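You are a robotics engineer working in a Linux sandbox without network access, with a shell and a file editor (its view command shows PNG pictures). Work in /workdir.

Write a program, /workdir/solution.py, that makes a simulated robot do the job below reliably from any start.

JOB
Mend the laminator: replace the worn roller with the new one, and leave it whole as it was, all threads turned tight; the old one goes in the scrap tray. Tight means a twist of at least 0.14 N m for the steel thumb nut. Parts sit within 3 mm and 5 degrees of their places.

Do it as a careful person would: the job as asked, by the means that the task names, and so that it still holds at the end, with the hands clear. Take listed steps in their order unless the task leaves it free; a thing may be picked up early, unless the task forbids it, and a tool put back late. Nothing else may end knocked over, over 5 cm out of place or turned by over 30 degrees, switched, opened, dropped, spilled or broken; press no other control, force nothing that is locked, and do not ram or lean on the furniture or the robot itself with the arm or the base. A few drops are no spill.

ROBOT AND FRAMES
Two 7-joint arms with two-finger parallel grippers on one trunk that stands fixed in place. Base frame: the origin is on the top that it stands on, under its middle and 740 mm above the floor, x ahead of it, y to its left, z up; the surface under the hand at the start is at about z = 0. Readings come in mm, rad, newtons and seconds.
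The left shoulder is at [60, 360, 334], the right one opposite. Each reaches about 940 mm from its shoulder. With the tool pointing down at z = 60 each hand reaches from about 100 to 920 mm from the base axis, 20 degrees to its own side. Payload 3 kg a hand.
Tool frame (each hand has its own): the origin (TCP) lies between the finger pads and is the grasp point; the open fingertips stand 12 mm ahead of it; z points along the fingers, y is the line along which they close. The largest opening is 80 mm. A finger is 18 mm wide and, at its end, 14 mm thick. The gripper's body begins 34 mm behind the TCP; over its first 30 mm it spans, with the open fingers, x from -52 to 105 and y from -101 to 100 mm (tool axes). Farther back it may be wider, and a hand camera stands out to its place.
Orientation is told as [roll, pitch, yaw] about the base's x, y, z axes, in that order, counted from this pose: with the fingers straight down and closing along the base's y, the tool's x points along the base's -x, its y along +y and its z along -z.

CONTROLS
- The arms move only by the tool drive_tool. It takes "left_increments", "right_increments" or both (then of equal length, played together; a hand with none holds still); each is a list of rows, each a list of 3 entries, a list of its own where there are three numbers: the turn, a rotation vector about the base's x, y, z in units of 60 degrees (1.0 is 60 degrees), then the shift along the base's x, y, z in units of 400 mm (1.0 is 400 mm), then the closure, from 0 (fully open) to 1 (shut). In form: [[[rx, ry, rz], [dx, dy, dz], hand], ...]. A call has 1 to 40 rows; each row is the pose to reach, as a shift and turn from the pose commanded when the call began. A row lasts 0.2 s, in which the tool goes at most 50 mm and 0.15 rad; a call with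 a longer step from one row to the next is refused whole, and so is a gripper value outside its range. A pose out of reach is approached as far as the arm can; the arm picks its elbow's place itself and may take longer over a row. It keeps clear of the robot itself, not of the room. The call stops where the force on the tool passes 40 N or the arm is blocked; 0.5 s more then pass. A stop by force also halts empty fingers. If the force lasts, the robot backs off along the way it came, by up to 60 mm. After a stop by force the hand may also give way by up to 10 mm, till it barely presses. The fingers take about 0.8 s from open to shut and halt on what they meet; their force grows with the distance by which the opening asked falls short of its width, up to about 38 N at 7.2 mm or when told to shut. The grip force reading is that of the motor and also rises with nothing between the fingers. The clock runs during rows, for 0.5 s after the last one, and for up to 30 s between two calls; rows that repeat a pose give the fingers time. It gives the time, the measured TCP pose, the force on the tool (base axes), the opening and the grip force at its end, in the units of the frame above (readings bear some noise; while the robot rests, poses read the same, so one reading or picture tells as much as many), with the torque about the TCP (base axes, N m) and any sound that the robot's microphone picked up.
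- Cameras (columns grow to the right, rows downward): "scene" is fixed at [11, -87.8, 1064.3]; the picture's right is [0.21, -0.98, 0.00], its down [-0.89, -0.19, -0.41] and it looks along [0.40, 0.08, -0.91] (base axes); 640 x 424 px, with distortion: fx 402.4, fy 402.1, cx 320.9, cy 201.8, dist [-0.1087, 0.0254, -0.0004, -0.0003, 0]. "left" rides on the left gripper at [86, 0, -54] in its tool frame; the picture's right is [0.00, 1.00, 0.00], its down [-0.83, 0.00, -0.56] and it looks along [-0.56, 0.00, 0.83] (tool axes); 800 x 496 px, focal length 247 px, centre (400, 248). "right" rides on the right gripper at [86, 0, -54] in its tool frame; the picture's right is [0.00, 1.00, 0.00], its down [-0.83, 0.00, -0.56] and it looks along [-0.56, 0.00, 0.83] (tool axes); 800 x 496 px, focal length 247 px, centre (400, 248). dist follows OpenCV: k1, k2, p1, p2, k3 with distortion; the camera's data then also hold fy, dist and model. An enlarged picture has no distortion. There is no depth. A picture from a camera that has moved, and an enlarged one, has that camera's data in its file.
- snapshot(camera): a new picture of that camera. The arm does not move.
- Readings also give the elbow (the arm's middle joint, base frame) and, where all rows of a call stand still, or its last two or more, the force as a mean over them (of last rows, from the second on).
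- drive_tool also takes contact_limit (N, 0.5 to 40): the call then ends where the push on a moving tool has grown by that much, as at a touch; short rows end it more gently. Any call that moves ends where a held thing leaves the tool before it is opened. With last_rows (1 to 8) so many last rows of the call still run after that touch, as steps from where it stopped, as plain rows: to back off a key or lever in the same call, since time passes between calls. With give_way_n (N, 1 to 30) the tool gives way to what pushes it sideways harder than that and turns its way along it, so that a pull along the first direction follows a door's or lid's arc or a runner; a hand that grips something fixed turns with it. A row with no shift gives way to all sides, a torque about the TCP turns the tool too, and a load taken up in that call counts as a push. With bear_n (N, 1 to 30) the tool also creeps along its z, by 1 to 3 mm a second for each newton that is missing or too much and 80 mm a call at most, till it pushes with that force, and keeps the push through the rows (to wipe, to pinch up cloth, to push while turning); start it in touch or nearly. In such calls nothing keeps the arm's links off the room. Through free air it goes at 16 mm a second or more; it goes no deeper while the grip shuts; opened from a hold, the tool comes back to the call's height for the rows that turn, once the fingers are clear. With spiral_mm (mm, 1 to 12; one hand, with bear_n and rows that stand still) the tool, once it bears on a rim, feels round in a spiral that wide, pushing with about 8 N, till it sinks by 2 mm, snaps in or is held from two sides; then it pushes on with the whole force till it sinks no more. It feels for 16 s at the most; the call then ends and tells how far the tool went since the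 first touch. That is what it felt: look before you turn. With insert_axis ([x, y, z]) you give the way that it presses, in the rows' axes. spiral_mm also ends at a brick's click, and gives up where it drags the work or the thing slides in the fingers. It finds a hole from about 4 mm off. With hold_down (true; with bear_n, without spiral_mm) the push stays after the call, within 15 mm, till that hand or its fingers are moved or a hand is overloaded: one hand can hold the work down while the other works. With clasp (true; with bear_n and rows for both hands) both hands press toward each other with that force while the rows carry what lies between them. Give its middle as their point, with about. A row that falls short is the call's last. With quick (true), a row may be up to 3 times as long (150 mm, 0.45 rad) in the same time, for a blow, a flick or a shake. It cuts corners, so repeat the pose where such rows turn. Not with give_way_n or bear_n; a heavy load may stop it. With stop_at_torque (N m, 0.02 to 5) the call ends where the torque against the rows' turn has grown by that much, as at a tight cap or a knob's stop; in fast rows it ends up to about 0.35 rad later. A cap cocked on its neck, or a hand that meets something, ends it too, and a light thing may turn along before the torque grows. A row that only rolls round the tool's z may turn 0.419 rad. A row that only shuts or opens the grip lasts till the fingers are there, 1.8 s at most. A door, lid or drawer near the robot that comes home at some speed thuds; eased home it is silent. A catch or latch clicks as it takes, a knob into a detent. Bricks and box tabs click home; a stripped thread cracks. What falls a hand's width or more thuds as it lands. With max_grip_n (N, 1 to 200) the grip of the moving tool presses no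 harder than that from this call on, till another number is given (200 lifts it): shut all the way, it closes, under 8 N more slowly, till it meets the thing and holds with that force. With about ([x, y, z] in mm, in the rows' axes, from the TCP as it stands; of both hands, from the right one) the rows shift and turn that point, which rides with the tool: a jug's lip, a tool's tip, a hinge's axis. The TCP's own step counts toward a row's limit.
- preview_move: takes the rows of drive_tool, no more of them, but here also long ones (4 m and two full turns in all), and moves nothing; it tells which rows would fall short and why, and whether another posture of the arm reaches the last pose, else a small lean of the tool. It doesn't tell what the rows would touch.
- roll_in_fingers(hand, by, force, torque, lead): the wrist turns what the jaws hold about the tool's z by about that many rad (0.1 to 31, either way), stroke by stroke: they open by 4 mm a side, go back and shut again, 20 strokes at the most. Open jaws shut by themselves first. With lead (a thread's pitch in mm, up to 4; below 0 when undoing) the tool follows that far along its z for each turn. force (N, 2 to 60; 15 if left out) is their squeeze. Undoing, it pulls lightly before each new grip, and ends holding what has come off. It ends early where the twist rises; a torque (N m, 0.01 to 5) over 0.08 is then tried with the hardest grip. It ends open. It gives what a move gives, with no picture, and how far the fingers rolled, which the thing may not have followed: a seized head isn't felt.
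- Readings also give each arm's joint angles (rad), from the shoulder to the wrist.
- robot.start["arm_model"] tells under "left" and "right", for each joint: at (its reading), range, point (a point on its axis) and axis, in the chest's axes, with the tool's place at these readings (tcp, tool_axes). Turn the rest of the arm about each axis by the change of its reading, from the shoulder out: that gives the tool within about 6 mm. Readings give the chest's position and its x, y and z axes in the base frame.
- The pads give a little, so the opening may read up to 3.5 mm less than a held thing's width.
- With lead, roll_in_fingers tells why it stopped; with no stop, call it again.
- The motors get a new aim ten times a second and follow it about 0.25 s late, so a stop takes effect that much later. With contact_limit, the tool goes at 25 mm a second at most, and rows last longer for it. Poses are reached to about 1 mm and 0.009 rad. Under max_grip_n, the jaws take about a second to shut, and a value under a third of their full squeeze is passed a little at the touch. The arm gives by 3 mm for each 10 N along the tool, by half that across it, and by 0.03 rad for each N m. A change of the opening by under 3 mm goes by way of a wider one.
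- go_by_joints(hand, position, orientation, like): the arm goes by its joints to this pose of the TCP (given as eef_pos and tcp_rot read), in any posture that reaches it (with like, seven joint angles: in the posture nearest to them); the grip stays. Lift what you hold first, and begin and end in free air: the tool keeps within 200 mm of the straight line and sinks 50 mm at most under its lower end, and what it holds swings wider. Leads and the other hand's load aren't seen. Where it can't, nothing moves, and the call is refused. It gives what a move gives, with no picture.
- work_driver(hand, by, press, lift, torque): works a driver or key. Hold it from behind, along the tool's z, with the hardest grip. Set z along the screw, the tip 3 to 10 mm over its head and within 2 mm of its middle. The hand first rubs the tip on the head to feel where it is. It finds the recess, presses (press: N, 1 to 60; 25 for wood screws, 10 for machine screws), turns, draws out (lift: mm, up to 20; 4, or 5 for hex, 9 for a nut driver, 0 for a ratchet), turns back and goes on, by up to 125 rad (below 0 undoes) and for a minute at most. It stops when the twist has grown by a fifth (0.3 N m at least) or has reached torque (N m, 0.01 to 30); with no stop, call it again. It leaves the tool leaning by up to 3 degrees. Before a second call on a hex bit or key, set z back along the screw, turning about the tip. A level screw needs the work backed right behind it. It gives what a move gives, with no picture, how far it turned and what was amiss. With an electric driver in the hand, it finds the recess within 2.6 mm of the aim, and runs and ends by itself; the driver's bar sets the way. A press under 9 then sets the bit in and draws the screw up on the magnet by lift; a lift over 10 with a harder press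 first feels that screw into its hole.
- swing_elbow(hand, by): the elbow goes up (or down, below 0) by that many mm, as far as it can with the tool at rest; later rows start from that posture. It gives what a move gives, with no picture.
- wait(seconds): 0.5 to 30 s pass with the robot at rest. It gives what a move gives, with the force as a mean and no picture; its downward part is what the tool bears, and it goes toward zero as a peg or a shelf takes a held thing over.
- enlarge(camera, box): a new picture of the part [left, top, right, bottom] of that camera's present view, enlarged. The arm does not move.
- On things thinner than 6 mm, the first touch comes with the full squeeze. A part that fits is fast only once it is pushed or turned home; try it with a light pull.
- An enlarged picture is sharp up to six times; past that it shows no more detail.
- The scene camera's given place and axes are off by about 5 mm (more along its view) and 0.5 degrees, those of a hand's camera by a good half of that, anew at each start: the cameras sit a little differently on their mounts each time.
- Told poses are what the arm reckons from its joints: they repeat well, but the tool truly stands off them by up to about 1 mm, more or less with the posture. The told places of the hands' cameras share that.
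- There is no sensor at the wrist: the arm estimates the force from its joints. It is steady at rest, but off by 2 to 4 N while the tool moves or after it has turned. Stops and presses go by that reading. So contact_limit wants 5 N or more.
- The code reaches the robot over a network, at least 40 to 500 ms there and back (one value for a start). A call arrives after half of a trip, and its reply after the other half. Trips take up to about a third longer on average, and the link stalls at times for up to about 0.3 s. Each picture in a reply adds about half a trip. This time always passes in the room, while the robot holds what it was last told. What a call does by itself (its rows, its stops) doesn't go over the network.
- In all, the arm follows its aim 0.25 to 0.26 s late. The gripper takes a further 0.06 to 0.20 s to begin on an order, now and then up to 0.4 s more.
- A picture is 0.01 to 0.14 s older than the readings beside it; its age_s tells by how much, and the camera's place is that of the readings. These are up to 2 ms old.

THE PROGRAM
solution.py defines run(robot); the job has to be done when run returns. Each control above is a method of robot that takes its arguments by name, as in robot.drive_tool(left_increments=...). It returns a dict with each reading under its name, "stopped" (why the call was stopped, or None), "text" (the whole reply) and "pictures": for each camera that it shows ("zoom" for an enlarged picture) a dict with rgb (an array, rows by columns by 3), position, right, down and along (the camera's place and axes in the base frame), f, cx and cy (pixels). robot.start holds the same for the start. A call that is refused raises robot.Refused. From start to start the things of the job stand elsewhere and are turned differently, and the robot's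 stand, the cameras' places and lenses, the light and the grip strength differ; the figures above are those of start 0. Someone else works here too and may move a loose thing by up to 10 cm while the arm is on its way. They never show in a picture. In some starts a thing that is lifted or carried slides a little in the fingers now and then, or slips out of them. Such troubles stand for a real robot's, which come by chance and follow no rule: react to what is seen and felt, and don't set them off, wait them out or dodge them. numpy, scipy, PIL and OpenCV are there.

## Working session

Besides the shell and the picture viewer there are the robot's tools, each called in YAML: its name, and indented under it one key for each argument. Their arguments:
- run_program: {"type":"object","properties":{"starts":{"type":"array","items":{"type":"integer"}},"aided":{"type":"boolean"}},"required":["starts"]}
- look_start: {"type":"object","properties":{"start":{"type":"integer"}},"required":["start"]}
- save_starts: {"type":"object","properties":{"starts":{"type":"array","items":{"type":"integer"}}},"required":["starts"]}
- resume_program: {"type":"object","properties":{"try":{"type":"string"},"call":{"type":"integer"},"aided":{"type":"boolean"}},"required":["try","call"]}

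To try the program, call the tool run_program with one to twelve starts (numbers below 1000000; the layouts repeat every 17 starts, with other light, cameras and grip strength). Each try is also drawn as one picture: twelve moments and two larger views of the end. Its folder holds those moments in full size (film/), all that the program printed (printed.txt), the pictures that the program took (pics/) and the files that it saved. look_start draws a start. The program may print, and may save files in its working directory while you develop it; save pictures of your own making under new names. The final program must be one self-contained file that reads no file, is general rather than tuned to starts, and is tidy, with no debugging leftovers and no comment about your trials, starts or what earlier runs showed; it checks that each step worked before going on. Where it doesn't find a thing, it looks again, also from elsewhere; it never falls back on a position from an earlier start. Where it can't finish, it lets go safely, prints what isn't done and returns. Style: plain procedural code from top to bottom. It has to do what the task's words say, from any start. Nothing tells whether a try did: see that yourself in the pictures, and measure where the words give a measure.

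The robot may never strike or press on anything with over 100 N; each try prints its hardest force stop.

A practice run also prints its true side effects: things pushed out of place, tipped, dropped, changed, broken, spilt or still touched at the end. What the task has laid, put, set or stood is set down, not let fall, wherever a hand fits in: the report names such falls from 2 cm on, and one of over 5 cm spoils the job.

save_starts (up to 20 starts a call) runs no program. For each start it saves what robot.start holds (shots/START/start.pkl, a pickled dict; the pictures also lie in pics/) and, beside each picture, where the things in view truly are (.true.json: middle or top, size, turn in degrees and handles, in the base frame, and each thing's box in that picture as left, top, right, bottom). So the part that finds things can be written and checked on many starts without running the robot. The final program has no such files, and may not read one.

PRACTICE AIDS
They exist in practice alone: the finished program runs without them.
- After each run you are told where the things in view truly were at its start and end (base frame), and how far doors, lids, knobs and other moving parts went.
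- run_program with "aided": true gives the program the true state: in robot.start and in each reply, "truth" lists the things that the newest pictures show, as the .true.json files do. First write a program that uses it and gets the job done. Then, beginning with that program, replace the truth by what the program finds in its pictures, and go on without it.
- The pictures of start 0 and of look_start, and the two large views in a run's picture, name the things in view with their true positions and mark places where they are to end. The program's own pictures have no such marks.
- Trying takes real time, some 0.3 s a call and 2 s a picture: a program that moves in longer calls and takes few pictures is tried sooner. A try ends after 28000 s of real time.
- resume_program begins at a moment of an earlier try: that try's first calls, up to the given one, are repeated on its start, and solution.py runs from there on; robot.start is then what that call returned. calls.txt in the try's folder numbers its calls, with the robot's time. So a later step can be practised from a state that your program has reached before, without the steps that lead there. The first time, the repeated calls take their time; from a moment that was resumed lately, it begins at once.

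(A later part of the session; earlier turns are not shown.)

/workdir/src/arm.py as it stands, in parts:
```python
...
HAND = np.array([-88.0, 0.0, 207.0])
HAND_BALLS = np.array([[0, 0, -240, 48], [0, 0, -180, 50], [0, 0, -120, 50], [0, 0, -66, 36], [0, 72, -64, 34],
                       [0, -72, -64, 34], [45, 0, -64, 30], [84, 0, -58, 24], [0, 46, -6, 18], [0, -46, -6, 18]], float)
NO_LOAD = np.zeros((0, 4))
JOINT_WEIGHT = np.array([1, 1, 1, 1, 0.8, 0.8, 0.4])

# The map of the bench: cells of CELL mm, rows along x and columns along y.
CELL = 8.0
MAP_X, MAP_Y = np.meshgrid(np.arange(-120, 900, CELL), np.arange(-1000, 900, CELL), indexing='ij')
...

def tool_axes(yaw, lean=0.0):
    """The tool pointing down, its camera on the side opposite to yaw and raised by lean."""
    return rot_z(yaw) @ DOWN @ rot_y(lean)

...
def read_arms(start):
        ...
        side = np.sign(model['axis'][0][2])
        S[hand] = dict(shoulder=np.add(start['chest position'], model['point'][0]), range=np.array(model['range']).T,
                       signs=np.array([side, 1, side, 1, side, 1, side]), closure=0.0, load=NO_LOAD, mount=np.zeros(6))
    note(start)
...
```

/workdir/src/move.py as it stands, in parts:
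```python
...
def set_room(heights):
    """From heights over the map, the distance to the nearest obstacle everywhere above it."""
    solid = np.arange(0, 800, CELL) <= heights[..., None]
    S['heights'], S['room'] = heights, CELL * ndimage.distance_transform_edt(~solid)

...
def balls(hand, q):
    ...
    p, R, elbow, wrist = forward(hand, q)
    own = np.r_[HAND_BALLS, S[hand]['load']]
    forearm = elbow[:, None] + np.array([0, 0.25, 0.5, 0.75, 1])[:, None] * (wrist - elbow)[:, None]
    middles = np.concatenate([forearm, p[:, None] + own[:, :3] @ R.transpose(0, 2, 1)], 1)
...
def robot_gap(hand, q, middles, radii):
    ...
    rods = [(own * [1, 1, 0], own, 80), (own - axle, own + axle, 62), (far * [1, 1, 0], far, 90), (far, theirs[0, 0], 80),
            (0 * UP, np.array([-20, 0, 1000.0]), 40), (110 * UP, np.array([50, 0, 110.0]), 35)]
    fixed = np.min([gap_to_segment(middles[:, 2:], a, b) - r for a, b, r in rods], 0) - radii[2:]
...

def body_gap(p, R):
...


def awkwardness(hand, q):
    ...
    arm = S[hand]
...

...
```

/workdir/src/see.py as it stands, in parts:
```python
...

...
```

View /workdir/v/a.png

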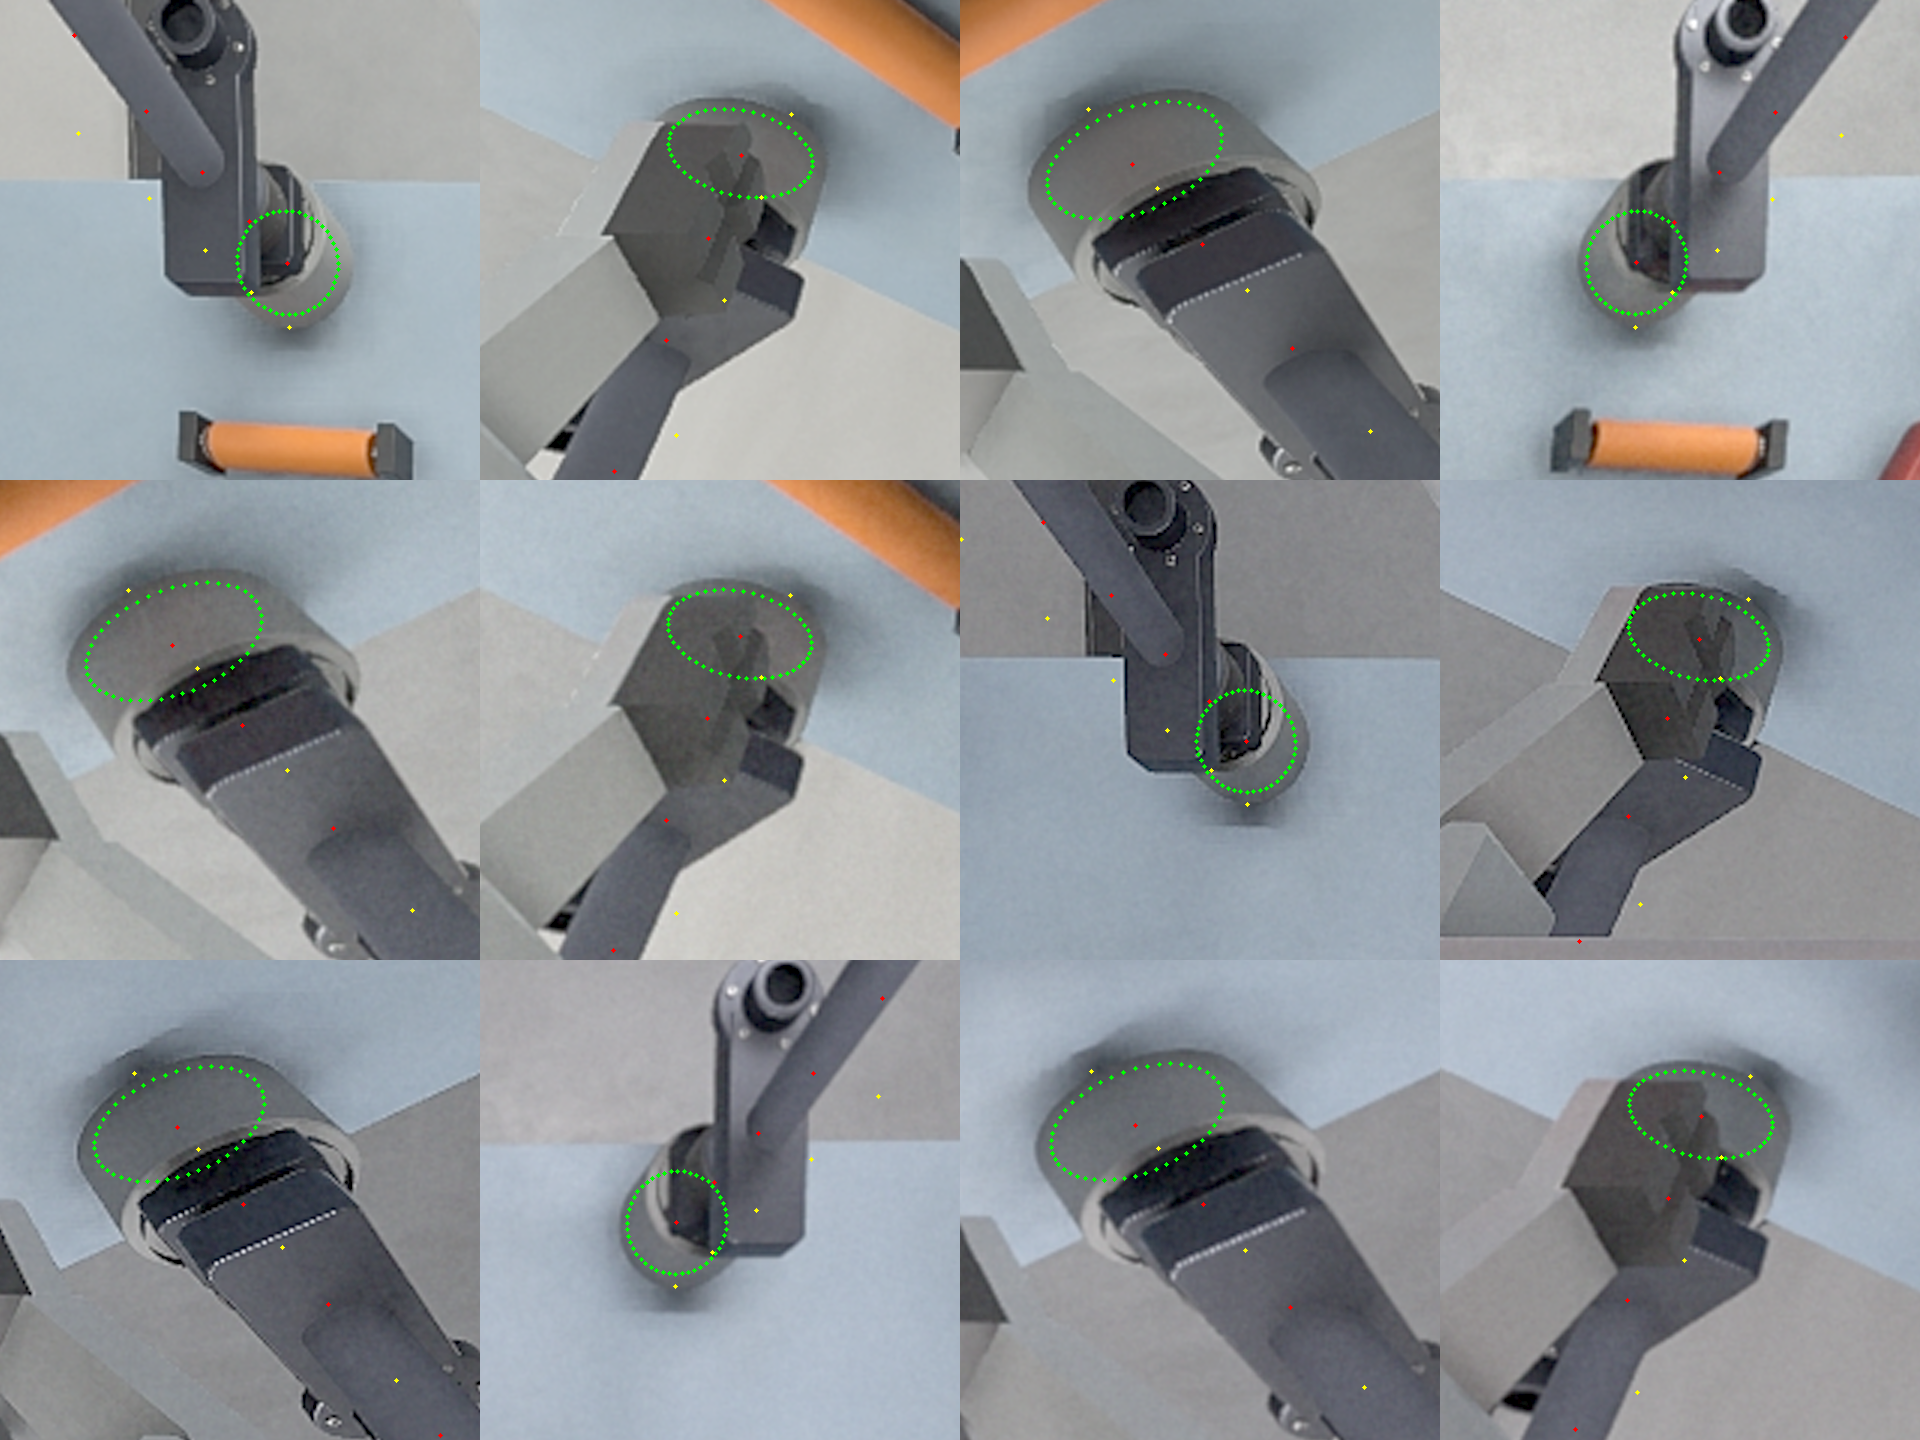

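View /workdir/runs/022_start18/film.png

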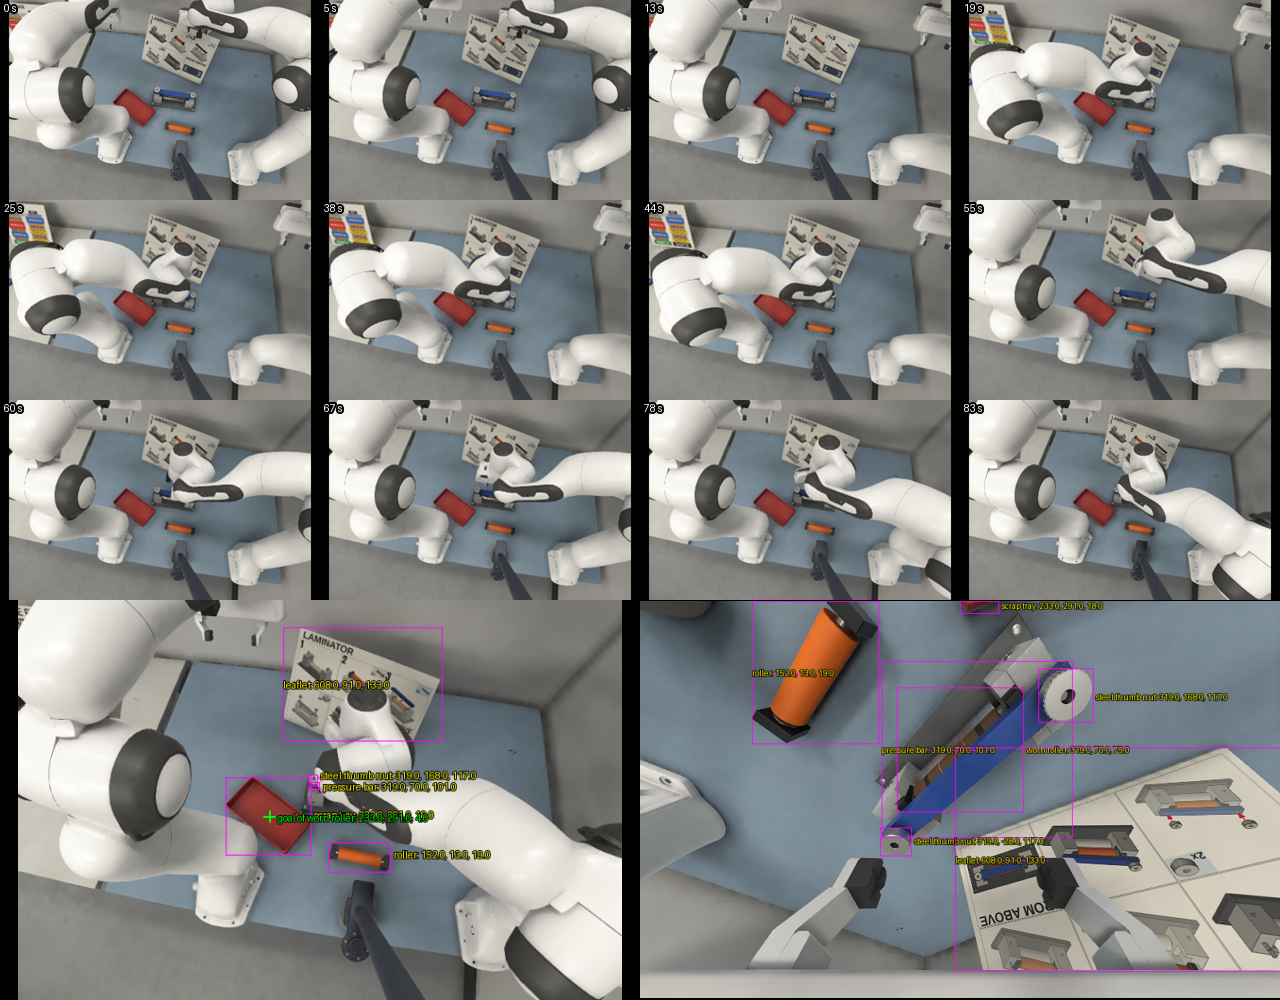

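```bash
cd /workdir && python3 - <<'EOF'
s=open('src/arm.py').read()
s=s.replace('''HAND_BALLS = np.array([[0, 0, -240, 48], [0, 0, -180, 50], [0, 0, -120, 50], [0, 0, -66, 36], [0, 72, -64, 34],
                       [0, -72, -64, 34], [45, 0, -64, 30], [84, 0, -58, 24], [0, 46, -6, 18], [0, -46, -6, 18]], float)''',
'''HAND_BALLS = np.array([[0, 0, -240, 48], [0, 0, -180, 50], [0, 0, -120, 50], [-20, 0, -64, 32], [45, 0, -64, 30],
                       [84, 0, -58, 24], [0, 36, -64, 33], [0, -36, -64, 33], [0, 76, -62, 32], [0, -76, -62, 32],
                       [0, 74, -88, 31], [0, -74, -88, 31], [0, 46, -6, 18], [0, -46, -6, 18]], float)''')
s=s.replace('''def tool_axes(yaw, lean=0.0):
    """The tool pointing down, its camera on the side opposite to yaw and raised by lean."""
    return rot_z(yaw) @ DOWN @ rot_y(lean)''','''def level(R):
    return rot_z(heading(R[:, 0]))


def tool_axes(yaw, lean=0.0, tilt=0.0):
    """The tool pointing down, its camera on the side opposite to yaw and raised by lean, and tilted sideways."""
    return rot_z(yaw) @ turn([tilt, 0, 0]) @ DOWN @ rot_y(lean)''')
s=s.replace("closure=0.0, load=NO_LOAD, mount=np.zeros(6))","closure=0.0, holds=None,\n                       mount=np.zeros(6), bench_tones=np.zeros(3, np.float32))")
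s=s.replace("NO_LOAD = np.zeros((0, 4))\n","")
open('src/arm.py','w').write(s)

s=open('src/move.py').read()
s=s.replace('''    solid = np.arange(0, 800, CELL) <= heights[..., None]
''','''    foot = np.maximum(104 * ((np.abs(MAP_Y) <= 32) & (MAP_X <= 72)), 56 * (norm(MAP) < 52))
    heights = np.maximum(heights, foot)
    solid = np.arange(0, 800, CELL) <= heights[..., None]
''').replace('"""From heights over the map, the distance to the nearest obstacle everywhere above it."""','"""From heights over the map and the camera post\'s foot, the distance to the nearest obstacle everywhere."""')
s=s.replace('''    own = np.r_[HAND_BALLS, S[hand]['load']]
''','''    own = HAND_BALLS if S[hand]['holds'] is None else np.r_[HAND_BALLS, S[hand]['load']]
''')
s=s.replace("(0 * UP, np.array([-20, 0, 1000.0]), 40), (110 * UP, np.array([50, 0, 110.0]), 35)]","(0 * UP, np.array([-20, 0, 1000.0]), 30)]")
s=s.replace('''    return (room_gap(p + HAND_BALLS[:-2, :3] @ R.T) - HAND_BALLS[:-2, 3]).min()''','''    middles, radii = p + HAND_BALLS[:-2, :3] @ R.T, HAND_BALLS[:-2, 3]
    return (room_gap(middles) - radii).min()''')
s=s.replace('''    for k, (p, R, onward, extra) in enumerate(goals):
        q = postures(hand, p, R)
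''','''    for k, (p, R, onward, extra) in enumerate(goals):
        q = postures(hand, p, R, 400)
''').replace('''            then = postures(hand, onward, R)
            if onward[2] < 60 and body_gap(onward, R) < 8:
                continue
''','''            then = postures(hand, onward, R, 400)
''')
s=s.replace('''def body_gap(p, R):
    """Least distance from the hand's body, without its fingers, to the room."""
    middles, radii = p + HAND_BALLS[:-2, :3] @ R.T, HAND_BALLS[:-2, 3]
    return (room_gap(middles) - radii).min()


''','')
s=s.replace("    length = 0.1 + norm((nodes[a] - nodes[b]) * JOINT_WEIGHT) * (toll[a] + toll[b]) / 2\n",
"    places = forward(hand, nodes)[0]\n    length = 0.1 + norm((nodes[a] - nodes[b]) * JOINT_WEIGHT) * (toll[a] + toll[b]) / 2 + norm(places[a] - places[b]) / 300\n")
open('src/move.py','w').write(s)

s=open('src/see.py').read()
a=s.index("# A picture's tones"); b=s.index("def as_view")
s=s[:a]+'''# A picture's tones are the logarithms of red / green, blue / green and brightness, less those of the bench.
# A kind of thing has a size, a patch of telling tones to search for, and convex parts (corners, and the tint that
# is stronger inside than outside, or None for any edge) whose outlines give its exact pose. Its plain grip is a
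# shift towards the camera, a height over its middle and a lean; other_grips add a tilt and serve in cramped places.
# It goes into its seat from entry mm above, pressed with press N.
BLUE, YELLOW, RED, DARK = np.array([[0, 1, 0], [0.3, -1, 0], [1, 0, 0], [0, 0, -1]], float)
NUT = dict(size=(30, 30, 17), patch=(28, 28), tones=lambda r, b, v: (b - r < -0.11) & (np.abs(r) < 0.35) & (v > -0.9),
           parts=[(disc(14.4, 8.5), None), (disc(4.5, 8.5), None)], turns=12, opening=48, width=29, entry=9, press=6,
           grip=(0, 6.5, 0, 0), other_grips=[(0, 8, lean, 0) for lean in (-0.25, 0.3, 0.6)])
BAR = dict(size=(226, 26, 14), patch=(226, 28), tones=lambda r, b, v: (b > 0.18) & (b - r > 0.15),
           parts=[(block(226, 26, 14, 1), BLUE)] + [(disc(5, 7, 32) + [x, 0, 0], -BLUE) for x in (-98, 98)],
           turns=2, opening=48, width=25.7, entry=31, press=8, grip=(10, 7.4, 0, 0),
           other_grips=[(shift, 9, lean, 0) for shift in (-70, -35, 0, 35, 70) for lean in (0, 0.3, 0.6)])
ROLLER = dict(size=(164, 38, 38), patch=(122, 34), tones=lambda r, b, v: (r > 0.5) & (b < -0.3 - 0.3 * r),
              parts=roller_parts(YELLOW), turns=2, opening=54, width=33.3, entry=37, press=10, grip=(0, 3, 0.14, 0),
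              other_grips=[(shift, 3 + 14 * abs(tilt), lean, tilt) for shift in (-40, -20, 0, 20, 40)
                           for lean in (0.14, 0.4, 0.65) for tilt in (-0.3, 0, 0.3)])
WORN = dict(ROLLER, tones=lambda r, b, v: (r > 0.2) & (r < 0.6) & (b < -0.2) & (b > -0.55), parts=roller_parts(None))
TRAY = dict(size=(230, 120, 35), patch=(230, 120), tones=lambda r, b, v: (r > 0.45) & (b > -0.3 - 0.15 * r),
            parts=[(block(230, 120, 35, 3), RED)])
MACHINE = dict(BAR, size=(250, 100, 14), patch=(160, 28), parts=BAR['parts'][:1] + [
    (corners + [x, 0, 15.5], tint) for corners, tint in NUT['parts'] for x in (-98, 98)])
NUT_TOPS = np.array([[98, 0, 24], [-98, 0, 24]], float)
FINGER = np.array([[x, y, z] for x in (-12, 12) for y, z in ((-1.5, 14), (16, 14), (-1.5, -12), (38, -34), (4, -34))])

# How far a pose may well be off, along (mm) and about (rad) the thing's own axes.
LEVEL = np.array([20, 20, 0.01, 1e-4, 1e-4, 0.2])
LOOSE = np.array([5, 3, 4, 0.02, 0.1, 0.05])


'''+s[b:]
s=s.replace("arm['bench tones']","arm['bench_tones']")
a=s.index("def search"); b=s.index("def outline")
s=s[:a]+'''def search(view, kind, z, weights):
    """The best match for a kind of thing whose middle is at height z, over the map's cells that have a weight."""
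    grain, half = CELL / 3, np.array(kind['patch']) / 2
    wanted = np.argwhere(weights > 0)
    if not len(wanted):
        return 0.0, None, None
    low, high = np.maximum(wanted.min(0) - int(half[0] / CELL) - 4, 0), wanted.max(0) + int(half[0] / CELL) + 5
    weights = np.kron(weights[low[0]:high[0], low[1]:high[1]], np.ones((3, 3)))
    x, y = (np.indices(weights.shape) - 1) * grain
    points = MAP[low[0], low[1]] + np.stack([x, y, 0 * x + z], -1)
    pixels = project(view, points + kind['size'][2] / 4 * UP)[0]
    match = (kind['tones'](*np.moveaxis(tones_at(view, pixels), -1, 0)) & in_sight(view, pixels)).astype(np.float32)
    side = np.arange(-int((half[0] + 40) / grain), int((half[0] + 40) / grain) + 1) * grain
    around = np.stack(np.meshgrid(side, side, indexing='ij'), -1)
    best = (-1.0, None, None)
    for yaw in np.radians(np.arange(0, 180, 4) if half[0] > half[1] else [0]):
        out = (np.abs(around @ rot_z(yaw)[:2, :2]) - half).max(-1)
        patch, border = out < 0, (out > 9) & (out < 20)
        score = weights * cv2.filter2D(match, -1, patch / patch.sum() - border / border.sum(), borderType=cv2.BORDER_CONSTANT)
        if score.max() > best[0]:
            spots = points[score > score.max() - 0.003]
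            best = (score.max(), spots[len(spots) // 2], rot_z(yaw))
    return best


'''+s[b:]
s=s.replace('''    """The pose that lays the parts' outlines on the picture's edges, and the share of them that lie on one.

    slack is how far the pose may well be off, along (mm) and about (rad) the thing's own axes."""''','''    """The pose that lays the parts' outlines on the picture's edges, and the share of them that lie on one."""''')
s+='''

def look(robot, hand):
    return as_view(note(robot.snapshot(camera=hand))['pictures'][hand], hand)
'''
open('src/see.py','w').write(s)
s=open('tl.py').read().replace("'bench tones'","'bench_tones'").replace("'survey','dbg'","'survey','task','dbg'")
open('tl.py','w').write(s)
EOF
cat > src/survey.py <<'EOF'


# ---------------------------------------------------------------- getting to know the bench

def gap_to(thing, points):
    """Level distance from points to the ground that a thing covers, below 0 inside."""
    out = np.abs((points - thing['p']) @ level(thing['R']))[..., :2] - np.divide(thing['kind']['size'][:2], 2)
    return norm(np.maximum(out, 0)) + np.minimum(out.max(-1), 0)


def lying():
    return [thing for thing in S['things'] if not thing['seated'] and thing['p'] is not None]


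def park(robot, hand):
    """Raise the hand to where its camera overlooks the bench."""
    place = np.array([400, 330 * np.sign(S[hand]['shoulder'][1]), 520])
    if norm(S[hand]['p'] - place) > 10:
        travel(robot, hand, [(place, tool_axes(0, 0.55), None, 0)])


def spot(views, thing, radius=2000):
    """Find a loose thing in the views, within radius of where it was; tells whether that worked."""
    kind, weights = thing['kind'], 1.0 * S['bench']
    if thing['p'] is not None:
        far = norm((MAP - thing['p'])[..., :2])
        weights *= (far < radius) * (1 - 0.15 * np.minimum(far / 150, 1))
    for other in [S['frame']] + lying():
        if other is not thing and other['kind'] is not TRAY and kind in (NUT, WORN):
            weights *= gap_to(other, MAP) > 8
    z = kind['size'][2] / 2
    for (score, p, R), view in sorted(((search(view, kind, z, weights), view) for view in views), key=lambda m: -m[0][0]):
        if score > 0.3:
            in_tray = kind is not TRAY and S['tray']['p'] is not None and gap_to(S['tray'], p) < 0
            p, R, support = fit(view, kind['parts'], p + 4 * in_tray * UP, R, LEVEL, 12)
            log('spot', thing['name'], 'score %.2f support %.2f' % (score, support), p, np.degrees(heading(R[:, 0])).round(1), truth_of(thing['name']))  # DEBUG
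            if support > 0.5:
                thing.update(p=p, R=level(R) @ rot_z(np.pi * (R[:, 0] @ thing['R'][:, 0] < 0)))
                return True
        log('no spot', thing['name'], 'score %.2f' % score, p, truth_of(thing['name']))  # DEBUG
    return False


def find(robot, thing):
    """Bring all loose things up to date from the parked cameras, and look from elsewhere if this one is missing."""
    views = [look(robot, hand) for hand in HANDS]
    seen = [other for other in S['things'] if not other['seated'] and spot(views, other)]
    if thing['seated'] or any(other is thing for other in seen):
        return
    middle = S['frame']['p'] if thing['p'] is None else thing['p']
    for x, y in ((0, 0), (-120, 150), (-120, -150), (60, 300), (60, -300)):
        place = middle * [1, 1, 0] + [x, y, 330]
        hand = min(HANDS, key=lambda h: abs(norm(place - S[h]['shoulder']) - 480))
        goals = [(place, tool_axes(yaw, 0.45), None, 0) for yaw in np.arange(6) * np.pi / 3]
        if np.isfinite(least_cost(hand, goals)):
            travel(robot, hand, goals)
            found = spot([look(robot, hand)], thing)
            park(robot, hand)
            if found:
                return
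    raise Trouble('the %s is not to be seen' % thing['name'])


def map_bench(views):
    """Mark the bench and its bare parts."""
    bare = np.zeros(MAP_X.shape, bool)
    for view in views:
        pixels = project(view, MAP)[0]
        r, b, _ = np.moveaxis(tones_at(view, pixels), -1, 0)
        bare |= in_sight(view, pixels) & (np.abs(b - r) < 0.11) & (np.abs(r) < 0.15)
    patches, count = ndimage.label(ndimage.binary_opening(ndimage.binary_closing(bare), iterations=2))
    bare = patches == 1 + np.bincount(patches.ravel(), minlength=count + 2)[1:].argmax()
    if bare.sum() * CELL ** 2 < 2e5:
        raise Trouble('the bench is not in sight')
    S['edges'] = back, right, left = np.percentile(MAP_X[bare], 99.5), *np.percentile(MAP_Y[bare], [0.3, 99.7])
    S['bare'], S['bench'] = bare, (MAP_X > -60) & (MAP_X < back) & (MAP_Y > right) & (MAP_Y < left)
    for hand in HANDS:
        S['bench'] &= norm((MAP - S[hand]['shoulder'])[..., :2]) > 100


def map_heights():
    """Give heights to the laminator, to the leaflet that leans behind it and to what lies beyond the bench."""
    frame, (back, right, left) = S['frame'], S['edges']
    along, across = np.abs(np.moveaxis((MAP - frame['p']) @ frame['R'], -1, 0))[:2]
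    heights = np.select([along > 122, across < 18, (across < 41) & (along > 62)], [0, 125, 90], 0.0)
    tall = S['bench'] & ~S['bare'] & (MAP_X > frame['p'][0] + 55)
    for thing in lying():
        tall &= gap_to(thing, MAP) > 25
    patches, count = ndimage.label(ndimage.binary_opening(tall, iterations=3))
    if count:
        leaflet = patches == 1 + np.bincount(patches.ravel())[1:].argmax()
        depths = [MAP @ rot_z(yaw)[:, 0] for yaw in np.radians(np.arange(-40, 41))]
        depth = max((d - d[leaflet].min() for d in depths), key=lambda d: (d[leaflet] < 16).sum())
        S['bench'] &= ~leaflet
        leaflet = ndimage.binary_dilation(leaflet, iterations=2)
        heights[leaflet] = np.clip(2.5 * (depth[leaflet] + 8), 0, 275)
    heights[MAP_Y > left] = 300
    heights[(MAP_X > back) | (MAP_Y < right)] = 900
    set_room(heights)


def survey(robot):
    """Park both hands, and find the bench, the laminator, the tray and the new roller."""
    set_room(np.select([(MAP_X > 780) | (np.abs(MAP_Y) > 660), MAP_X > 300], [900, 270], 130))
    for hand in sorted(HANDS, key=lambda h: -abs(S[h]['p'][1])):
        glide(robot, hand, S[hand]['p'] + 40 * UP, step=40)
        park(robot, hand)
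    for hand in HANDS:
        view = look(robot, hand)
        near = MAP[(MAP_X[:, 0] > 150) & (MAP_X[:, 0] < 450)][:, np.abs(MAP_Y[0]) < 450]
        S[hand]['bench_tones'] = np.median(tones_at(view, project(view, near)[0]), (0, 1))
    for _ in range(3):
        views = [look(robot, hand) for hand in HANDS]
        map_bench(views)
        (score, p, R), view = max(((search(v, MACHINE, 101, 1.0 * S['bench']), v) for v in views), key=lambda m: m[0][0])
        p, R, support = fit(view, MACHINE['parts'], p, R, LEVEL, 24)
        if score > 0.5 and support > 0.5:
            break
    else:
        raise Trouble('the laminator is not to be seen')
    S['frame'] = dict(kind=MACHINE, p=p, R=level(R))
    for thing in S['things']:
        if not thing['seated']:
            spot(views, thing)
    map_heights()


def nut_pixels(view):
    """Where the tops of the two seated nuts are in a view; NaN for one that is not seen well."""
    frame = S['frame']
    guesses = [(frame['p'] + z * UP, frame['R']) for z in (0, -6, 6, -12, 12)]
    p, R, _ = best_fit(view, MACHINE['parts'], guesses, LEVEL + [0, 0, 8, 0, 0, 0], 24)
    fits = [fit(view, NUT['parts'], top - 8.5 * UP, R, LEVEL + [0, 0, 4, 0, 0, 0]) for top in p + NUT_TOPS @ R.T]
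    return [project(view, q + 8.5 * UP)[0] * (1 if support > 0.75 else np.nan) for q, _, support in fits]


def fit_mount(views, nuts):
    """The camera's error on its mount, the laminator's pose and the count of nuts' pixels that agree with them."""
    p, R = S['frame']['p'], S['frame']['R']
    scale = np.array([3, 3, 6, 0.005, 0.005, 0.005, 20, 20, 0.05])

    def offsets(c):
        tops = p + [c[6], c[7], 0] + NUT_TOPS @ (R @ rot_z(c[8])).T
        return np.array([project(remounted(view, c[:6]), tops)[0] for view in views]) - nuts

    c = least_squares(lambda c: np.r_[np.arcsinh(np.nan_to_num(offsets(c)).ravel() / 0.5), c / scale],
                      np.zeros(9), x_scale=scale).x
    log('mount', c, 'res', norm(offsets(c)).ravel())  # DEBUG
    return c[:6], dict(kind=MACHINE, p=p + [c[6], c[7], 0], R=R @ rot_z(c[8])), (norm(offsets(c)) < 2).sum()


def calibrate(robot, hand):
    """Look at the two nuts from four sides, to learn how the camera sits and where this arm meets the laminator."""
    frame, views = S['frame'], []
    away = (frame['p'] - S[hand]['shoulder']) * [1, 1, 0]
    for height, first in ((114, 45), (135, 30), (160, 60)):
        place = frame['p'] + height * UP + away * max(0, 360 / norm(away) - 1)
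        goals = [(place, frame['R'] @ tool_axes(np.radians(first + 90 * k)), None, 0) for k in range(4)]
        while np.isfinite(least_cost(hand, goals)):
            goals.pop(travel(robot, hand, goals))
            views.append(look(robot, hand))
        if len(views) > 2:
            mount, seen, agreeing = fit_mount(views, np.array([nut_pixels(view) for view in views]))
            if agreeing >= 6:
                S[hand].update(mount=mount, frame=seen)
                return park(robot, hand)
    raise Trouble('the %s camera does not see the nuts well' % hand)
EOF
cat > src/task.py <<'EOF'


# ---------------------------------------------------------------- grips and places

def seat_pose(hand, thing):
    frame = S[hand]['frame']
    return frame['p'] + frame['R'] @ thing['seat'], frame['R']


def hover_over(p):
    return np.array([p[0], p[1], p[2] + 72 if p[2] < 60 else 174])


def cramp(thing, p, R):
    """A cost for fingers, or the hand's body, coming near other things on the way down to a pose on the bench."""
    if p[2] > 60:
        return 0.0
    middles = np.linspace(p, hover_over(p), 5)[:, None] + HAND_BALLS[:-2, :3] @ R.T
    body = (room_gap(middles) - HAND_BALLS[:-2, 3]).min()
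    tips = p + np.outer([-1, 1], R[:, 1]) * (thing['kind']['opening'] / 2 + 7)
    others = [other for other in [S['frame']] + lying() if other is not thing]
    fingers = min((np.abs if other['kind'] is TRAY else np.array)(gap_to(other, tips)).min() for other in others)
    return np.inf if body < 5 else 0.3 * max(0, 14 - body) + 2 * max(0, 16 - fingers)


def grip_pose(p, yaw, grip):
    shift, height, lean, tilt = grip
    return p + rot_z(yaw) @ turn([tilt, 0, 0]) @ [-shift, 0, height], tool_axes(yaw, lean, tilt)


def grip_goals(thing, p, R, grips):
    """Goals over a thing lying at this pose, from which these grips can be taken, and the grip of each."""
    kind, goals, used = thing['kind'], [], []
    for grip in grips:
        oddness = np.abs(np.subtract(grip, kind['grip'])) @ [0.08, 0, 8, 14]
        for yaw in heading(R[:, 0]) + 2 * np.pi * np.arange(kind['turns']) / kind['turns']:
            tcp, axes = grip_pose(p, yaw, grip)
            cost = oddness + cramp(thing, tcp, axes)
            if cost < 60:
                goals.append((hover_over(tcp), axes, tcp, cost))
                used.append((yaw, grip))
    return goals, used


def plain_cost(hand, thing, poses):
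    return least_cost(hand, [goal for p, R in poses for goal in grip_goals(thing, p, R, [thing['kind']['grip']])[0]])


def free_poses(thing, start, hands):
    """Some poses for the thing on bare bench, near start and in easy reach of these hands."""
    half = thing['kind']['size'][0] / 2 - 15
    free = S['bare'] & S['bench'] & (MAP_X > 90) & (S['heights'] <= LOW)
    for other in [S['frame']] + [other for other in lying() if other is not thing]:
        free &= gap_to(other, MAP) > 0
    space = CELL * ndimage.distance_transform_edt(free)
    reach = [norm((MAP - S[hand]['shoulder'])[..., :2]) for hand in hands]
    base = norm((MAP - start)[..., :2]) / 100 + sum((np.maximum(0, np.abs(r - 490) - 110) / 35) ** 2 for r in reach)
    yaws = np.arange(6) * np.pi / 6 if half else [0.0]
    costs = []
    for yaw in yaws:
        line = MAP + np.linspace(-half, half, 5)[:, None, None, None] * rot_z(yaw)[:, 0]
        gap = ndimage.map_coordinates(space, np.moveaxis(line - MAP[0, 0], -1, 0)[:2] / CELL, order=1).min(0)
        costs.append(np.where(gap > 45, base + (np.maximum(0, 100 - gap) / 20) ** 2, np.inf))
    costs, poses = np.array(costs), []
    while len(poses) < (8 if half else 4) and np.isfinite(costs.min()):
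        k, i, j = np.unravel_index(costs.argmin(), costs.shape)
        poses.append((MAP[i, j] + thing['kind']['size'][2] / 2 * UP, rot_z(yaws[k])))
        costs[k, norm(MAP - MAP[i, j]) < 70] = np.inf
    return poses


def tray_poses():
    p, R = S['tray']['p'] * [1, 1, 0] + 23 * UP, S['tray']['R']
    return [(p + R @ [x, y, 0], R) for x, y in ((0, 0), (-15, 10), (15, 10), (-15, -10), (15, -10))]


# ---------------------------------------------------------------- taking and putting

def move_to(robot, hand, p, R=None, **options):
    """Glide to a pose, and make sure of having arrived."""
    reply = glide(robot, hand, p, R, **options)
    if 'left the tool' in (reply['stopped'] or '') or norm(S[hand]['p'] - p) > 3.5:
        raise Trouble('the %s hand fell short: %s' % (hand, reply['stopped']))


def holding(hand, thing):
    return S[hand]['closure'] == 1 and abs(S[hand]['width'] - thing['kind']['width']) < 3


def take_up(hand, thing, p, R):
    """Note that the hand holds the thing, which is at this pose."""
    arm, (length, _, height) = S[hand], thing['kind']['size']
    offset, axes = (p - arm['p']) @ arm['R'], arm['R'].T @ R
    line = offset + np.linspace(-1, 1, 5)[:, None] * (length / 2 - 15) * axes[:, 0]
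    arm.update(holds=thing, offset=offset, axes=axes, load=np.c_[line, np.full(5, 9 + height / 2)])
    thing.update(seated=False, p=p, R=level(R))


def look_in_hand(robot, hand):
    """See how the held thing sits in the fingers now; gives its pose."""
    arm = S[hand]
    thing, view = arm['holds'], look(robot, hand)
    if not holding(hand, thing):
        raise Trouble('the %s has left the fingers' % thing['name'])
    guesses = [(arm['p'] + arm['R'] @ rot_y(a) @ arm['offset'], arm['R'] @ rot_y(a) @ arm['axes']) for a in (0, -0.07, 0.07, -0.15, 0.15)]
    p, R, support = best_fit(view, thing['kind']['parts'], guesses, LOOSE, 6)
    log('in hand', thing['name'], 'support %.2f' % support, p, 'moved', (p - arm['p']) @ arm['R'] - arm['offset'], np.degrees(turn_of(arm['R'].T @ R @ arm['axes'].T)), truth_of(thing['name']))  # DEBUG
    if support > 0.5:
        take_up(hand, thing, p, R)
    return support > 0.5


def roll(robot, hand, way, **options):
    reply = note(robot.roll_in_fingers(hand=hand, by=31 * way, force=20, lead=1.25 * way, **options))
    log('roll', hand, S[hand]['p'], S[hand]['width'], reply.get('fingers rolled'), reply['stopped'], reply.get('sound'), reply['clock'])  # DEBUG
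    return reply['stopped'] or ''


def come_to_grip(robot, hand, thing, grips):
    """Bring the open fingers down round a thing, watching that it stays where it is."""
    kind = thing['kind']
    if thing['seated']:
        thing['p'], thing['R'] = seat_pose(hand, thing)
    for _ in range(4):
        before = dict(thing)
        goals, used = grip_goals(thing, thing['p'], thing['R'], grips)
        yaw, grip = used[travel(robot, hand, goals)]
        if not thing['seated'] and not spot([look(robot, hand)], thing, 130):
            raise Trouble('the %s is not where it was' % thing['name'])
        if kind is NUT:
            thing['R'] = before['R']
        if norm(thing['p'] - before['p']) < 10 and thing['R'][:, 0] @ before['R'][:, 0] > 0.995:
            break
    else:
        raise Trouble('the %s does not lie still' % thing['name'])
    p, R = grip_pose(thing['p'], yaw + heading(before['R'].T @ thing['R'][:, 0]), grip)
    S[hand]['closure'] = 1 - kind['opening'] / 80
    move_to(robot, hand, hover_over(p), R)
    move_to(robot, hand, p, R, step=10, contact_limit=12)
    if kind is NUT or not thing['seated']:
        seen, _, support = fit(look(robot, hand), kind['parts'], thing['p'], thing['R'], LEVEL + [0, 0, 2, 0, 0, 0], 6)
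        log('at grip', thing['name'], 'support %.2f' % support, seen, seen - thing['p'], truth_of(thing['name']))  # DEBUG
        shift = (seen - thing['p']) * [1, 1, 0]
        if support < 0.45 or norm(shift) > 7:
            raise Trouble('the %s is not between the fingers' % thing['name'])
        thing['p'] = thing['p'] + shift
        glide(robot, hand, p + shift, R)


def pick_up(robot, hand, thing, grips):
    arm = S[hand]
    come_to_grip(robot, hand, thing, grips)
    offset = (thing['p'] - arm['p']) @ arm['R'] * [1, 0, 1]
    if thing['kind'] is NUT and thing['seated']:
        if not any('come off' in roll(robot, hand, -1) for _ in range(7)):
            raise Trouble('the nut does not come off')
    jaws(robot, hand, 0, max_grip_n=200)
    if not holding(hand, thing):
        raise Trouble('the fingers did not get the %s' % thing['name'])
    take_up(hand, thing, arm['p'] + arm['R'] @ offset, level(arm['R']) if thing['kind'] is NUT else thing['R'])
    move_to(robot, hand, hover_over(arm['p']), step=8)


def tool_for(hand, p, R):
    """The tool's pose that gives the held thing this pose."""
    axes = R @ S[hand]['axes'].T
    return p - axes @ S[hand]['offset'], axes


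def carry_over(robot, hand, poses):
    """Carry the held thing over one of these poses, turned any way that looks the same; gives the pose chosen."""
    thing = S[hand]['holds']
    turns = thing['kind']['turns']
    poses = [(p, R @ rot_z(2 * np.pi * k / turns), 0.3 * rank) for rank, (p, R) in enumerate(poses) for k in range(turns)]
    tools = [tool_for(hand, p, R) for p, R, _ in poses]
    goals = [(hover_over(p), R, p, cramp(thing, p, R) + pose[2]) for (p, R), pose in zip(tools, poses)]
    return poses[travel(robot, hand, goals)][:2]


def release(robot, hand, p, R):
    """Open the fingers round a thing that now rests at this pose."""
    thing = S[hand]['holds']
    thing.update(p=p, R=level(R))
    S[hand]['holds'] = None
    jaws(robot, hand, thing['kind']['opening'])


def rise(robot, hand):
    p = S[hand]['p']
    glide(robot, hand, np.array([p[0], p[1], max(p[2], hover_over(p)[2] if p[2] < 30 or p[2] > 60 else 174)]), step=15)
    if S[hand]['holds'] is None:
        jaws(robot, hand, 80)


def lay_down(robot, hand, p, R):
    """Set the held thing down from over this pose, and see that it lies there."""
    thing = S[hand]['holds']
    look_in_hand(robot, hand)
    tcp, axes = tool_for(hand, p, R)
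    move_to(robot, hand, hover_over(tcp), axes)
    move_to(robot, hand, tcp - 0.5 * UP, axes, step=8, contact_limit=8)
    release(robot, hand, p, R)
    rise(robot, hand)
    if not spot([look(robot, hand)], thing, 130):
        raise Trouble('the %s is not where it was set down' % thing['name'])


def put_on_bench(robot, hand, hands):
    thing = S[hand]['holds']
    p, R = carry_over(robot, hand, free_poses(thing, S[hand]['p'], {hand, *hands}))
    try:
        lay_down(robot, hand, p, R)
    except Trouble:
        S['bare'] &= norm((MAP - p)[..., :2]) > 30
        raise


def put_in_tray(robot, hand):
    thing, tray = S[hand]['holds'], S['tray']
    for _ in range(4):
        before = dict(tray)
        p, R = carry_over(robot, hand, tray_poses())
        if not spot([look(robot, hand)], tray, 150):
            raise Trouble('the tray is not where it was')
        if norm(tray['p'] - before['p']) < 10 and tray['R'][:, 0] @ before['R'][:, 0] > 0.995:
            break
    lay_down(robot, hand, p, R)
    if not in_tray(thing):
        raise Trouble('the %s is not inside the tray' % thing['name'])


def in_tray(thing):
    ends = thing['p'] + np.outer([-75, 75], thing['R'][:, 0])
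    return not thing['seated'] and gap_to(S['tray'], ends).max() < -10


def put_in_seat(robot, hand):
    """Feel the held thing down into its seat in the laminator, and let go of it there."""
    arm, thing = S[hand], S[hand]['holds']
    kind, (p, R) = thing['kind'], seat_pose(hand, thing)
    p, R = carry_over(robot, hand, [(p + 7.5 * (kind is NUT) * UP, R)])
    for _ in range(3):
        if not look_in_hand(robot, hand):
            raise Trouble('the %s sits askew in the fingers' % thing['name'])
        tcp, axes = tool_for(hand, p, R)
        move_to(robot, hand, hover_over(tcp), axes)
        move_to(robot, hand, tcp + kind['entry'] * UP, axes, step=10, contact_limit=12)
        reply = note(robot.drive_tool(**{hand + '_increments': [[[0, 0, 0], [0, 0, 0], 1]] * 5},
                                      bear_n=kind['press'], spiral_mm=5, insert_axis=[0, 0, -1]))
        log('feel', thing['name'], arm['p'] - tcp, arm['force'], arm['width'], [v for k, v in reply.items() if 'spiral' in k or 'felt' in k], reply['stopped'], reply['clock'])  # DEBUG
        if holding(hand, thing) and arm['p'][2] - tcp[2] < 2.5:
            release(robot, hand, arm['p'] + arm['R'] @ arm['offset'], R)
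            thing['seated'] = True
            return
        move_to(robot, hand, hover_over(arm['p']), step=8)
    raise Trouble('the %s does not go into its seat' % thing['name'])


def screw_down(robot, hand, nut):
    """Turn a nut that rests on its stud down and tight, and measure the twist that it stands."""
    arm = S[hand]
    p, R = grip_pose(nut['p'], heading(-arm['R'][:, 0]), NUT['grip'])
    seen, _, support = fit(look(robot, hand), NUT['parts'], nut['p'], nut['R'], LEVEL + [0, 0, 2, 0, 0, 0], 4)
    log('on stud', 'support %.2f' % support, seen, seen - nut['p'], truth_of('nut'))  # DEBUG
    glide(robot, hand, p + (seen - nut['p']) * [1, 1, 0] * (support > 0.45), R)
    if not any('twist' in roll(robot, hand, 1, torque=0.25) for _ in range(6)):
        raise Trouble('the nut does not get tight')
    jaws(robot, hand, 0, max_grip_n=200)
    resting = note(robot.wait(seconds=0.5))[hand + '_wrist_torque'][2]
    glide(robot, hand, R=rot_z(-0.06) @ arm['R'])
    twist = note(robot.wait(seconds=0.5))[hand + '_wrist_torque'][2] - resting
    log('twist', resting, twist, arm['p'])  # DEBUG
    jaws(robot, hand, NUT['opening'])
    if twist < 0.2:
        raise Trouble('the nut stands a twist of only %.2f N m' % twist)


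def seen_seated(robot, hand, thing):
    """Look down on the thing's seat, and tell whether it is in there."""
    p, R = seat_pose(hand, thing)
    seen, axes, support = fit(look(robot, hand), thing['kind']['parts'], p, R, LOOSE, 4)
    log('seated?', thing['name'], 'support %.2f' % support, seen - p, np.degrees(turn_of(R.T @ axes)), truth_of(thing['name']))  # DEBUG
    return support > 0.5 and norm(seen - p) < 3.5 and (thing['kind'] is NUT or axes[:, 0] @ R[:, 0] > 0.999)


# ---------------------------------------------------------------- the job

def attempt(robot, thing, target):
    """One go at bringing a thing to the 'bench', the 'tray' or its 'seat'; tells whether it is there now."""
    kind = thing['kind']
    find(robot, thing)
    if target == 'tray':
        find(robot, S['tray']) if S['tray']['p'] is None else None
    if (target == 'bench' and not thing['seated']) or (target == 'tray' and in_tray(thing)):
        return True
    there = {hand: 0 if target == 'bench' else plain_cost(hand, thing, tray_poses() if target == 'tray' else [seat_pose(hand, thing)])
             for hand in HANDS}
    here = {hand: plain_cost(hand, thing, [seat_pose(hand, thing) if thing['seated'] else (thing['p'], thing['R'])]) for hand in HANDS}
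    hand, taker = min(HANDS, key=lambda h: here[h] + there[h]), min(HANDS, key=there.get)
    log('STEP', thing['name'], target, here, there, hand)  # DEBUG
    if here[hand] + there[hand] > there[taker] + 30:
        grips = [kind['grip']] + ([] if thing['seated'] else kind['other_grips'])
        goals = grip_goals(thing, *(seat_pose(hand, thing) if thing['seated'] else (thing['p'], thing['R'])), grips)[0]
        hand = min(HANDS, key=lambda h: least_cost(h, goals))
        pick_up(robot, hand, thing, grips)
        put_on_bench(robot, hand, [taker])
        return target == 'bench'
    pick_up(robot, hand, thing, [kind['grip']])
    if target == 'bench':
        put_on_bench(robot, hand, [])
    elif target == 'tray':
        put_in_tray(robot, hand)
    else:
        put_in_seat(robot, hand)
        if kind is NUT:
            screw_down(robot, hand, thing)
        rise(robot, hand)
        if not seen_seated(robot, hand, thing):
            raise Trouble('the %s does not sit in its place' % thing['name'])
    return True


def clear_hands(robot):
    """Set down what a hand still holds, and park both."""
    for hand in HANDS:
        arm = S[hand]
        for _ in range(3):
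            if arm['holds'] is not None and arm['width'] < 8:
                arm['holds'] = None
            if arm['holds'] is None and 0 < arm['closure']:
                jaws(robot, hand, 54)
            if arm['p'][2] < 170:
                rise(robot, hand)
            try:
                if arm['holds'] is not None:
                    put_on_bench(robot, hand, [])
                park(robot, hand)
                break
            except Trouble as trouble:
                print('While clearing the hands:', trouble)
        if arm['holds'] is None and arm['closure']:
            jaws(robot, hand, 80)


def bring(robot, thing, target):
    for _ in range(6):
        try:
            done = attempt(robot, thing, target)
        except Trouble as trouble:
            print('Trying again:', trouble)
            log('TROUBLE', trouble, truth_now(robot))  # DEBUG
            done = False
        clear_hands(robot)
        if done:
            return
    raise Trouble('the %s could not be brought to the %s' % (thing['name'], target))


def new_thing(name, kind, seat=None, seated=False):
    return dict(name=name, kind=kind, seat=seat, seated=seated, p=None, R=np.eye(3))


def run(robot):
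    robot = spy(robot)  # DEBUG
    read_arms(robot.start)
    S['tray'] = new_thing('tray', TRAY)
    new, worn = new_thing('new roller', ROLLER, -26 * UP), new_thing('worn roller', WORN, -26 * UP, True)
    bar = new_thing('bar', BAR, 0 * UP, True)
    nuts = [new_thing(name, NUT, top - 8.5 * UP, True) for name, top in zip(('first nut', 'second nut'), NUT_TOPS)]
    S['things'] = [S['tray'], new, worn, bar] + nuts
    steps = [(nuts[0], 'bench'), (nuts[1], 'bench'), (bar, 'bench'), (worn, 'tray'),
             (new, 'seat'), (bar, 'seat'), (nuts[0], 'seat'), (nuts[1], 'seat')]
    try:
        survey(robot)
        for hand in HANDS:
            calibrate(robot, hand)
        while steps:
            bring(robot, *steps[0])
            steps.pop(0)
        print('Done.')
    except Trouble as trouble:
        print('Stopped: %s. Not done: %s.' % (trouble, ', '.join('%s to the %s' % (t['name'], to) for t, to in steps)))
        clear_hands(robot)
EOF
python3 - <<'EOF'
s=open('/workdir/src/move.py').read()
s=s.replace('''def find_way(''','''def least_cost(hand, goals):
    return goal_postures(hand, goals)[1].min(initial=np.inf)


def find_way(''')
s=s.replace("    heights = np.maximum(heights, foot)\n","    heights = np.maximum(np.maximum(heights, LOW), foot)\n")
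s=s.replace("    for k, (p, R, onward, extra) in enumerate(goals):\n        q = postures(hand, p, R, 400)\n","    for k, (p, R, onward, extra) in enumerate(goals):\n        q = postures(hand, p, R, 400)\n")
open('/workdir/src/move.py','w').write(s)
s=open('/workdir/src/arm.py').read()
s=s.replace("rows along x and columns along y.\nCELL = 8.0","rows along x and columns along y. Loose things are about LOW mm high.\nCELL, LOW = 8.0, 32.0")
open('/workdir/src/arm.py','w').write(s)
s=open('/workdir/src/dbg.py').read()
s+='''
TRUTH = {}
def fmt(t): return '%s %s y%s t%s z%s' % (t['name'][:6], [round(a) for a in t.get('centre', t.get('top'))], t['yaw'], t.get('tilt'), t.get('foot_top_z'))
def truth_of(name):
    key = 'nut' if 'nut' in name else {'tray': 'scrap', 'new roller': 'roller', 'bar': 'pressure'}.get(name, name)
    return '|T ' + '; '.join(fmt(t) for t in TRUTH.get('last', []) if (key in t['name'] if key == 'nut' else t['name'].startswith(key)))
def truth_now(robot):
    return '|T ' + '; '.join(fmt(t) for t in robot.snapshot(camera='scene').get('truth', []) if 'leaf' not in t['name']) if 'last' in TRUTH else ''
class spy:
    def __init__(self, robot): self.r, self.n = robot, 0
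    def __getattr__(self, k):
        f = getattr(self.r, k)
        if k in ('start', 'Refused'): return f
        def g(**a):
            r = f(**a); self.n += 1
            if k == 'snapshot':
                if 'truth' in r: TRUTH['last'] = r['truth']
                log('pic', self.n, a['camera'], 'w', r.get(a['camera'] + '_width'))
            for kk, v in r.items():
                if 'sound' in kk and v: log('SOUND', self.n, v)
            return r
        return g
'''
open('/workdir/src/dbg.py','w').write(s)
EOF
grep -n "sound\|heard" -i runs/02*/printed.txt runs/01*/printed.txt | head -5; grep -h "it sank" runs/020_start0/printed.txt | head -2 | cut -c1-900; grep -h "fingers rolled" runs/021_start0/printed.txt runs/020_start0/printed.txt | tail -2 | cut -c1-900
```

```text
clock: 794.2; eef_pos: [320.0, -177.5, 130.8]; tcp_rot: [-0.002, -0.002, -0.005]; ft_force: [0.4, 3.3, 1.3]; mean force: [-0.01, 1.51, 5.31]; wrist_torque: [-0.48, -0.01, -0.15]; width: 28.6; finger_force: 37.8; joint angles: [1.065, 0.428, 0.058, 2.046, -0.038, 0.668, 1.141]; elbow: [155.9, 177.9, 588.3]; left joints allow a turn about the tool's z of: [5.411, -1.571]; the left tool went since the first touch: [0.0, -0.1, 0.0]; stops so far: 6, the hardest at 55 N; stopped in row 5 (left hand): it sank and bears again, or is held from two sides; the commanded pose is now the measured one
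clock: 920.1; eef_pos: [318.9, -177.9, 124.7]; tcp_rot: [-0.002, -0.007, 1.209]; ft_force: [-1.0, 2.1, 1.1]; mean force: [-1.09, 1.83, 1.03]; wrist_torque: [-0.21, -0.03, 0.06]; width: 44.9; finger_force: 0.0; joint angles: [0.176, 0.777, 1.019, 1.983, -0.871, 0.908, -3.405]; elbow: [295.8, 247.1, 528.8]; stops so far: 6, the hardest at 55 N; fingers rolled: 15.708; strokes: 6
clock: 957.0; eef_pos: [319.8, -177.3, 124.6]; tcp_rot: [-0.002, 0.007, -2.702]; ft_force: [0.6, 3.4, 0.2]; mean force: [0.53, 3.0, 0.16]; wrist_torque: [-0.24, 0.12, 0.2]; width: 45.1; finger_force: 0.0; joint angles: [0.494, 0.546, 0.646, 2.023, -0.497, 0.731, -1.251]; elbow: [230.1, 212.2, 570.0]; stops so far: 6, the hardest at 55 N; fingers rolled: 3.578; strokes: 4; stopped: the twist at the wrist rose to the torque asked for
```

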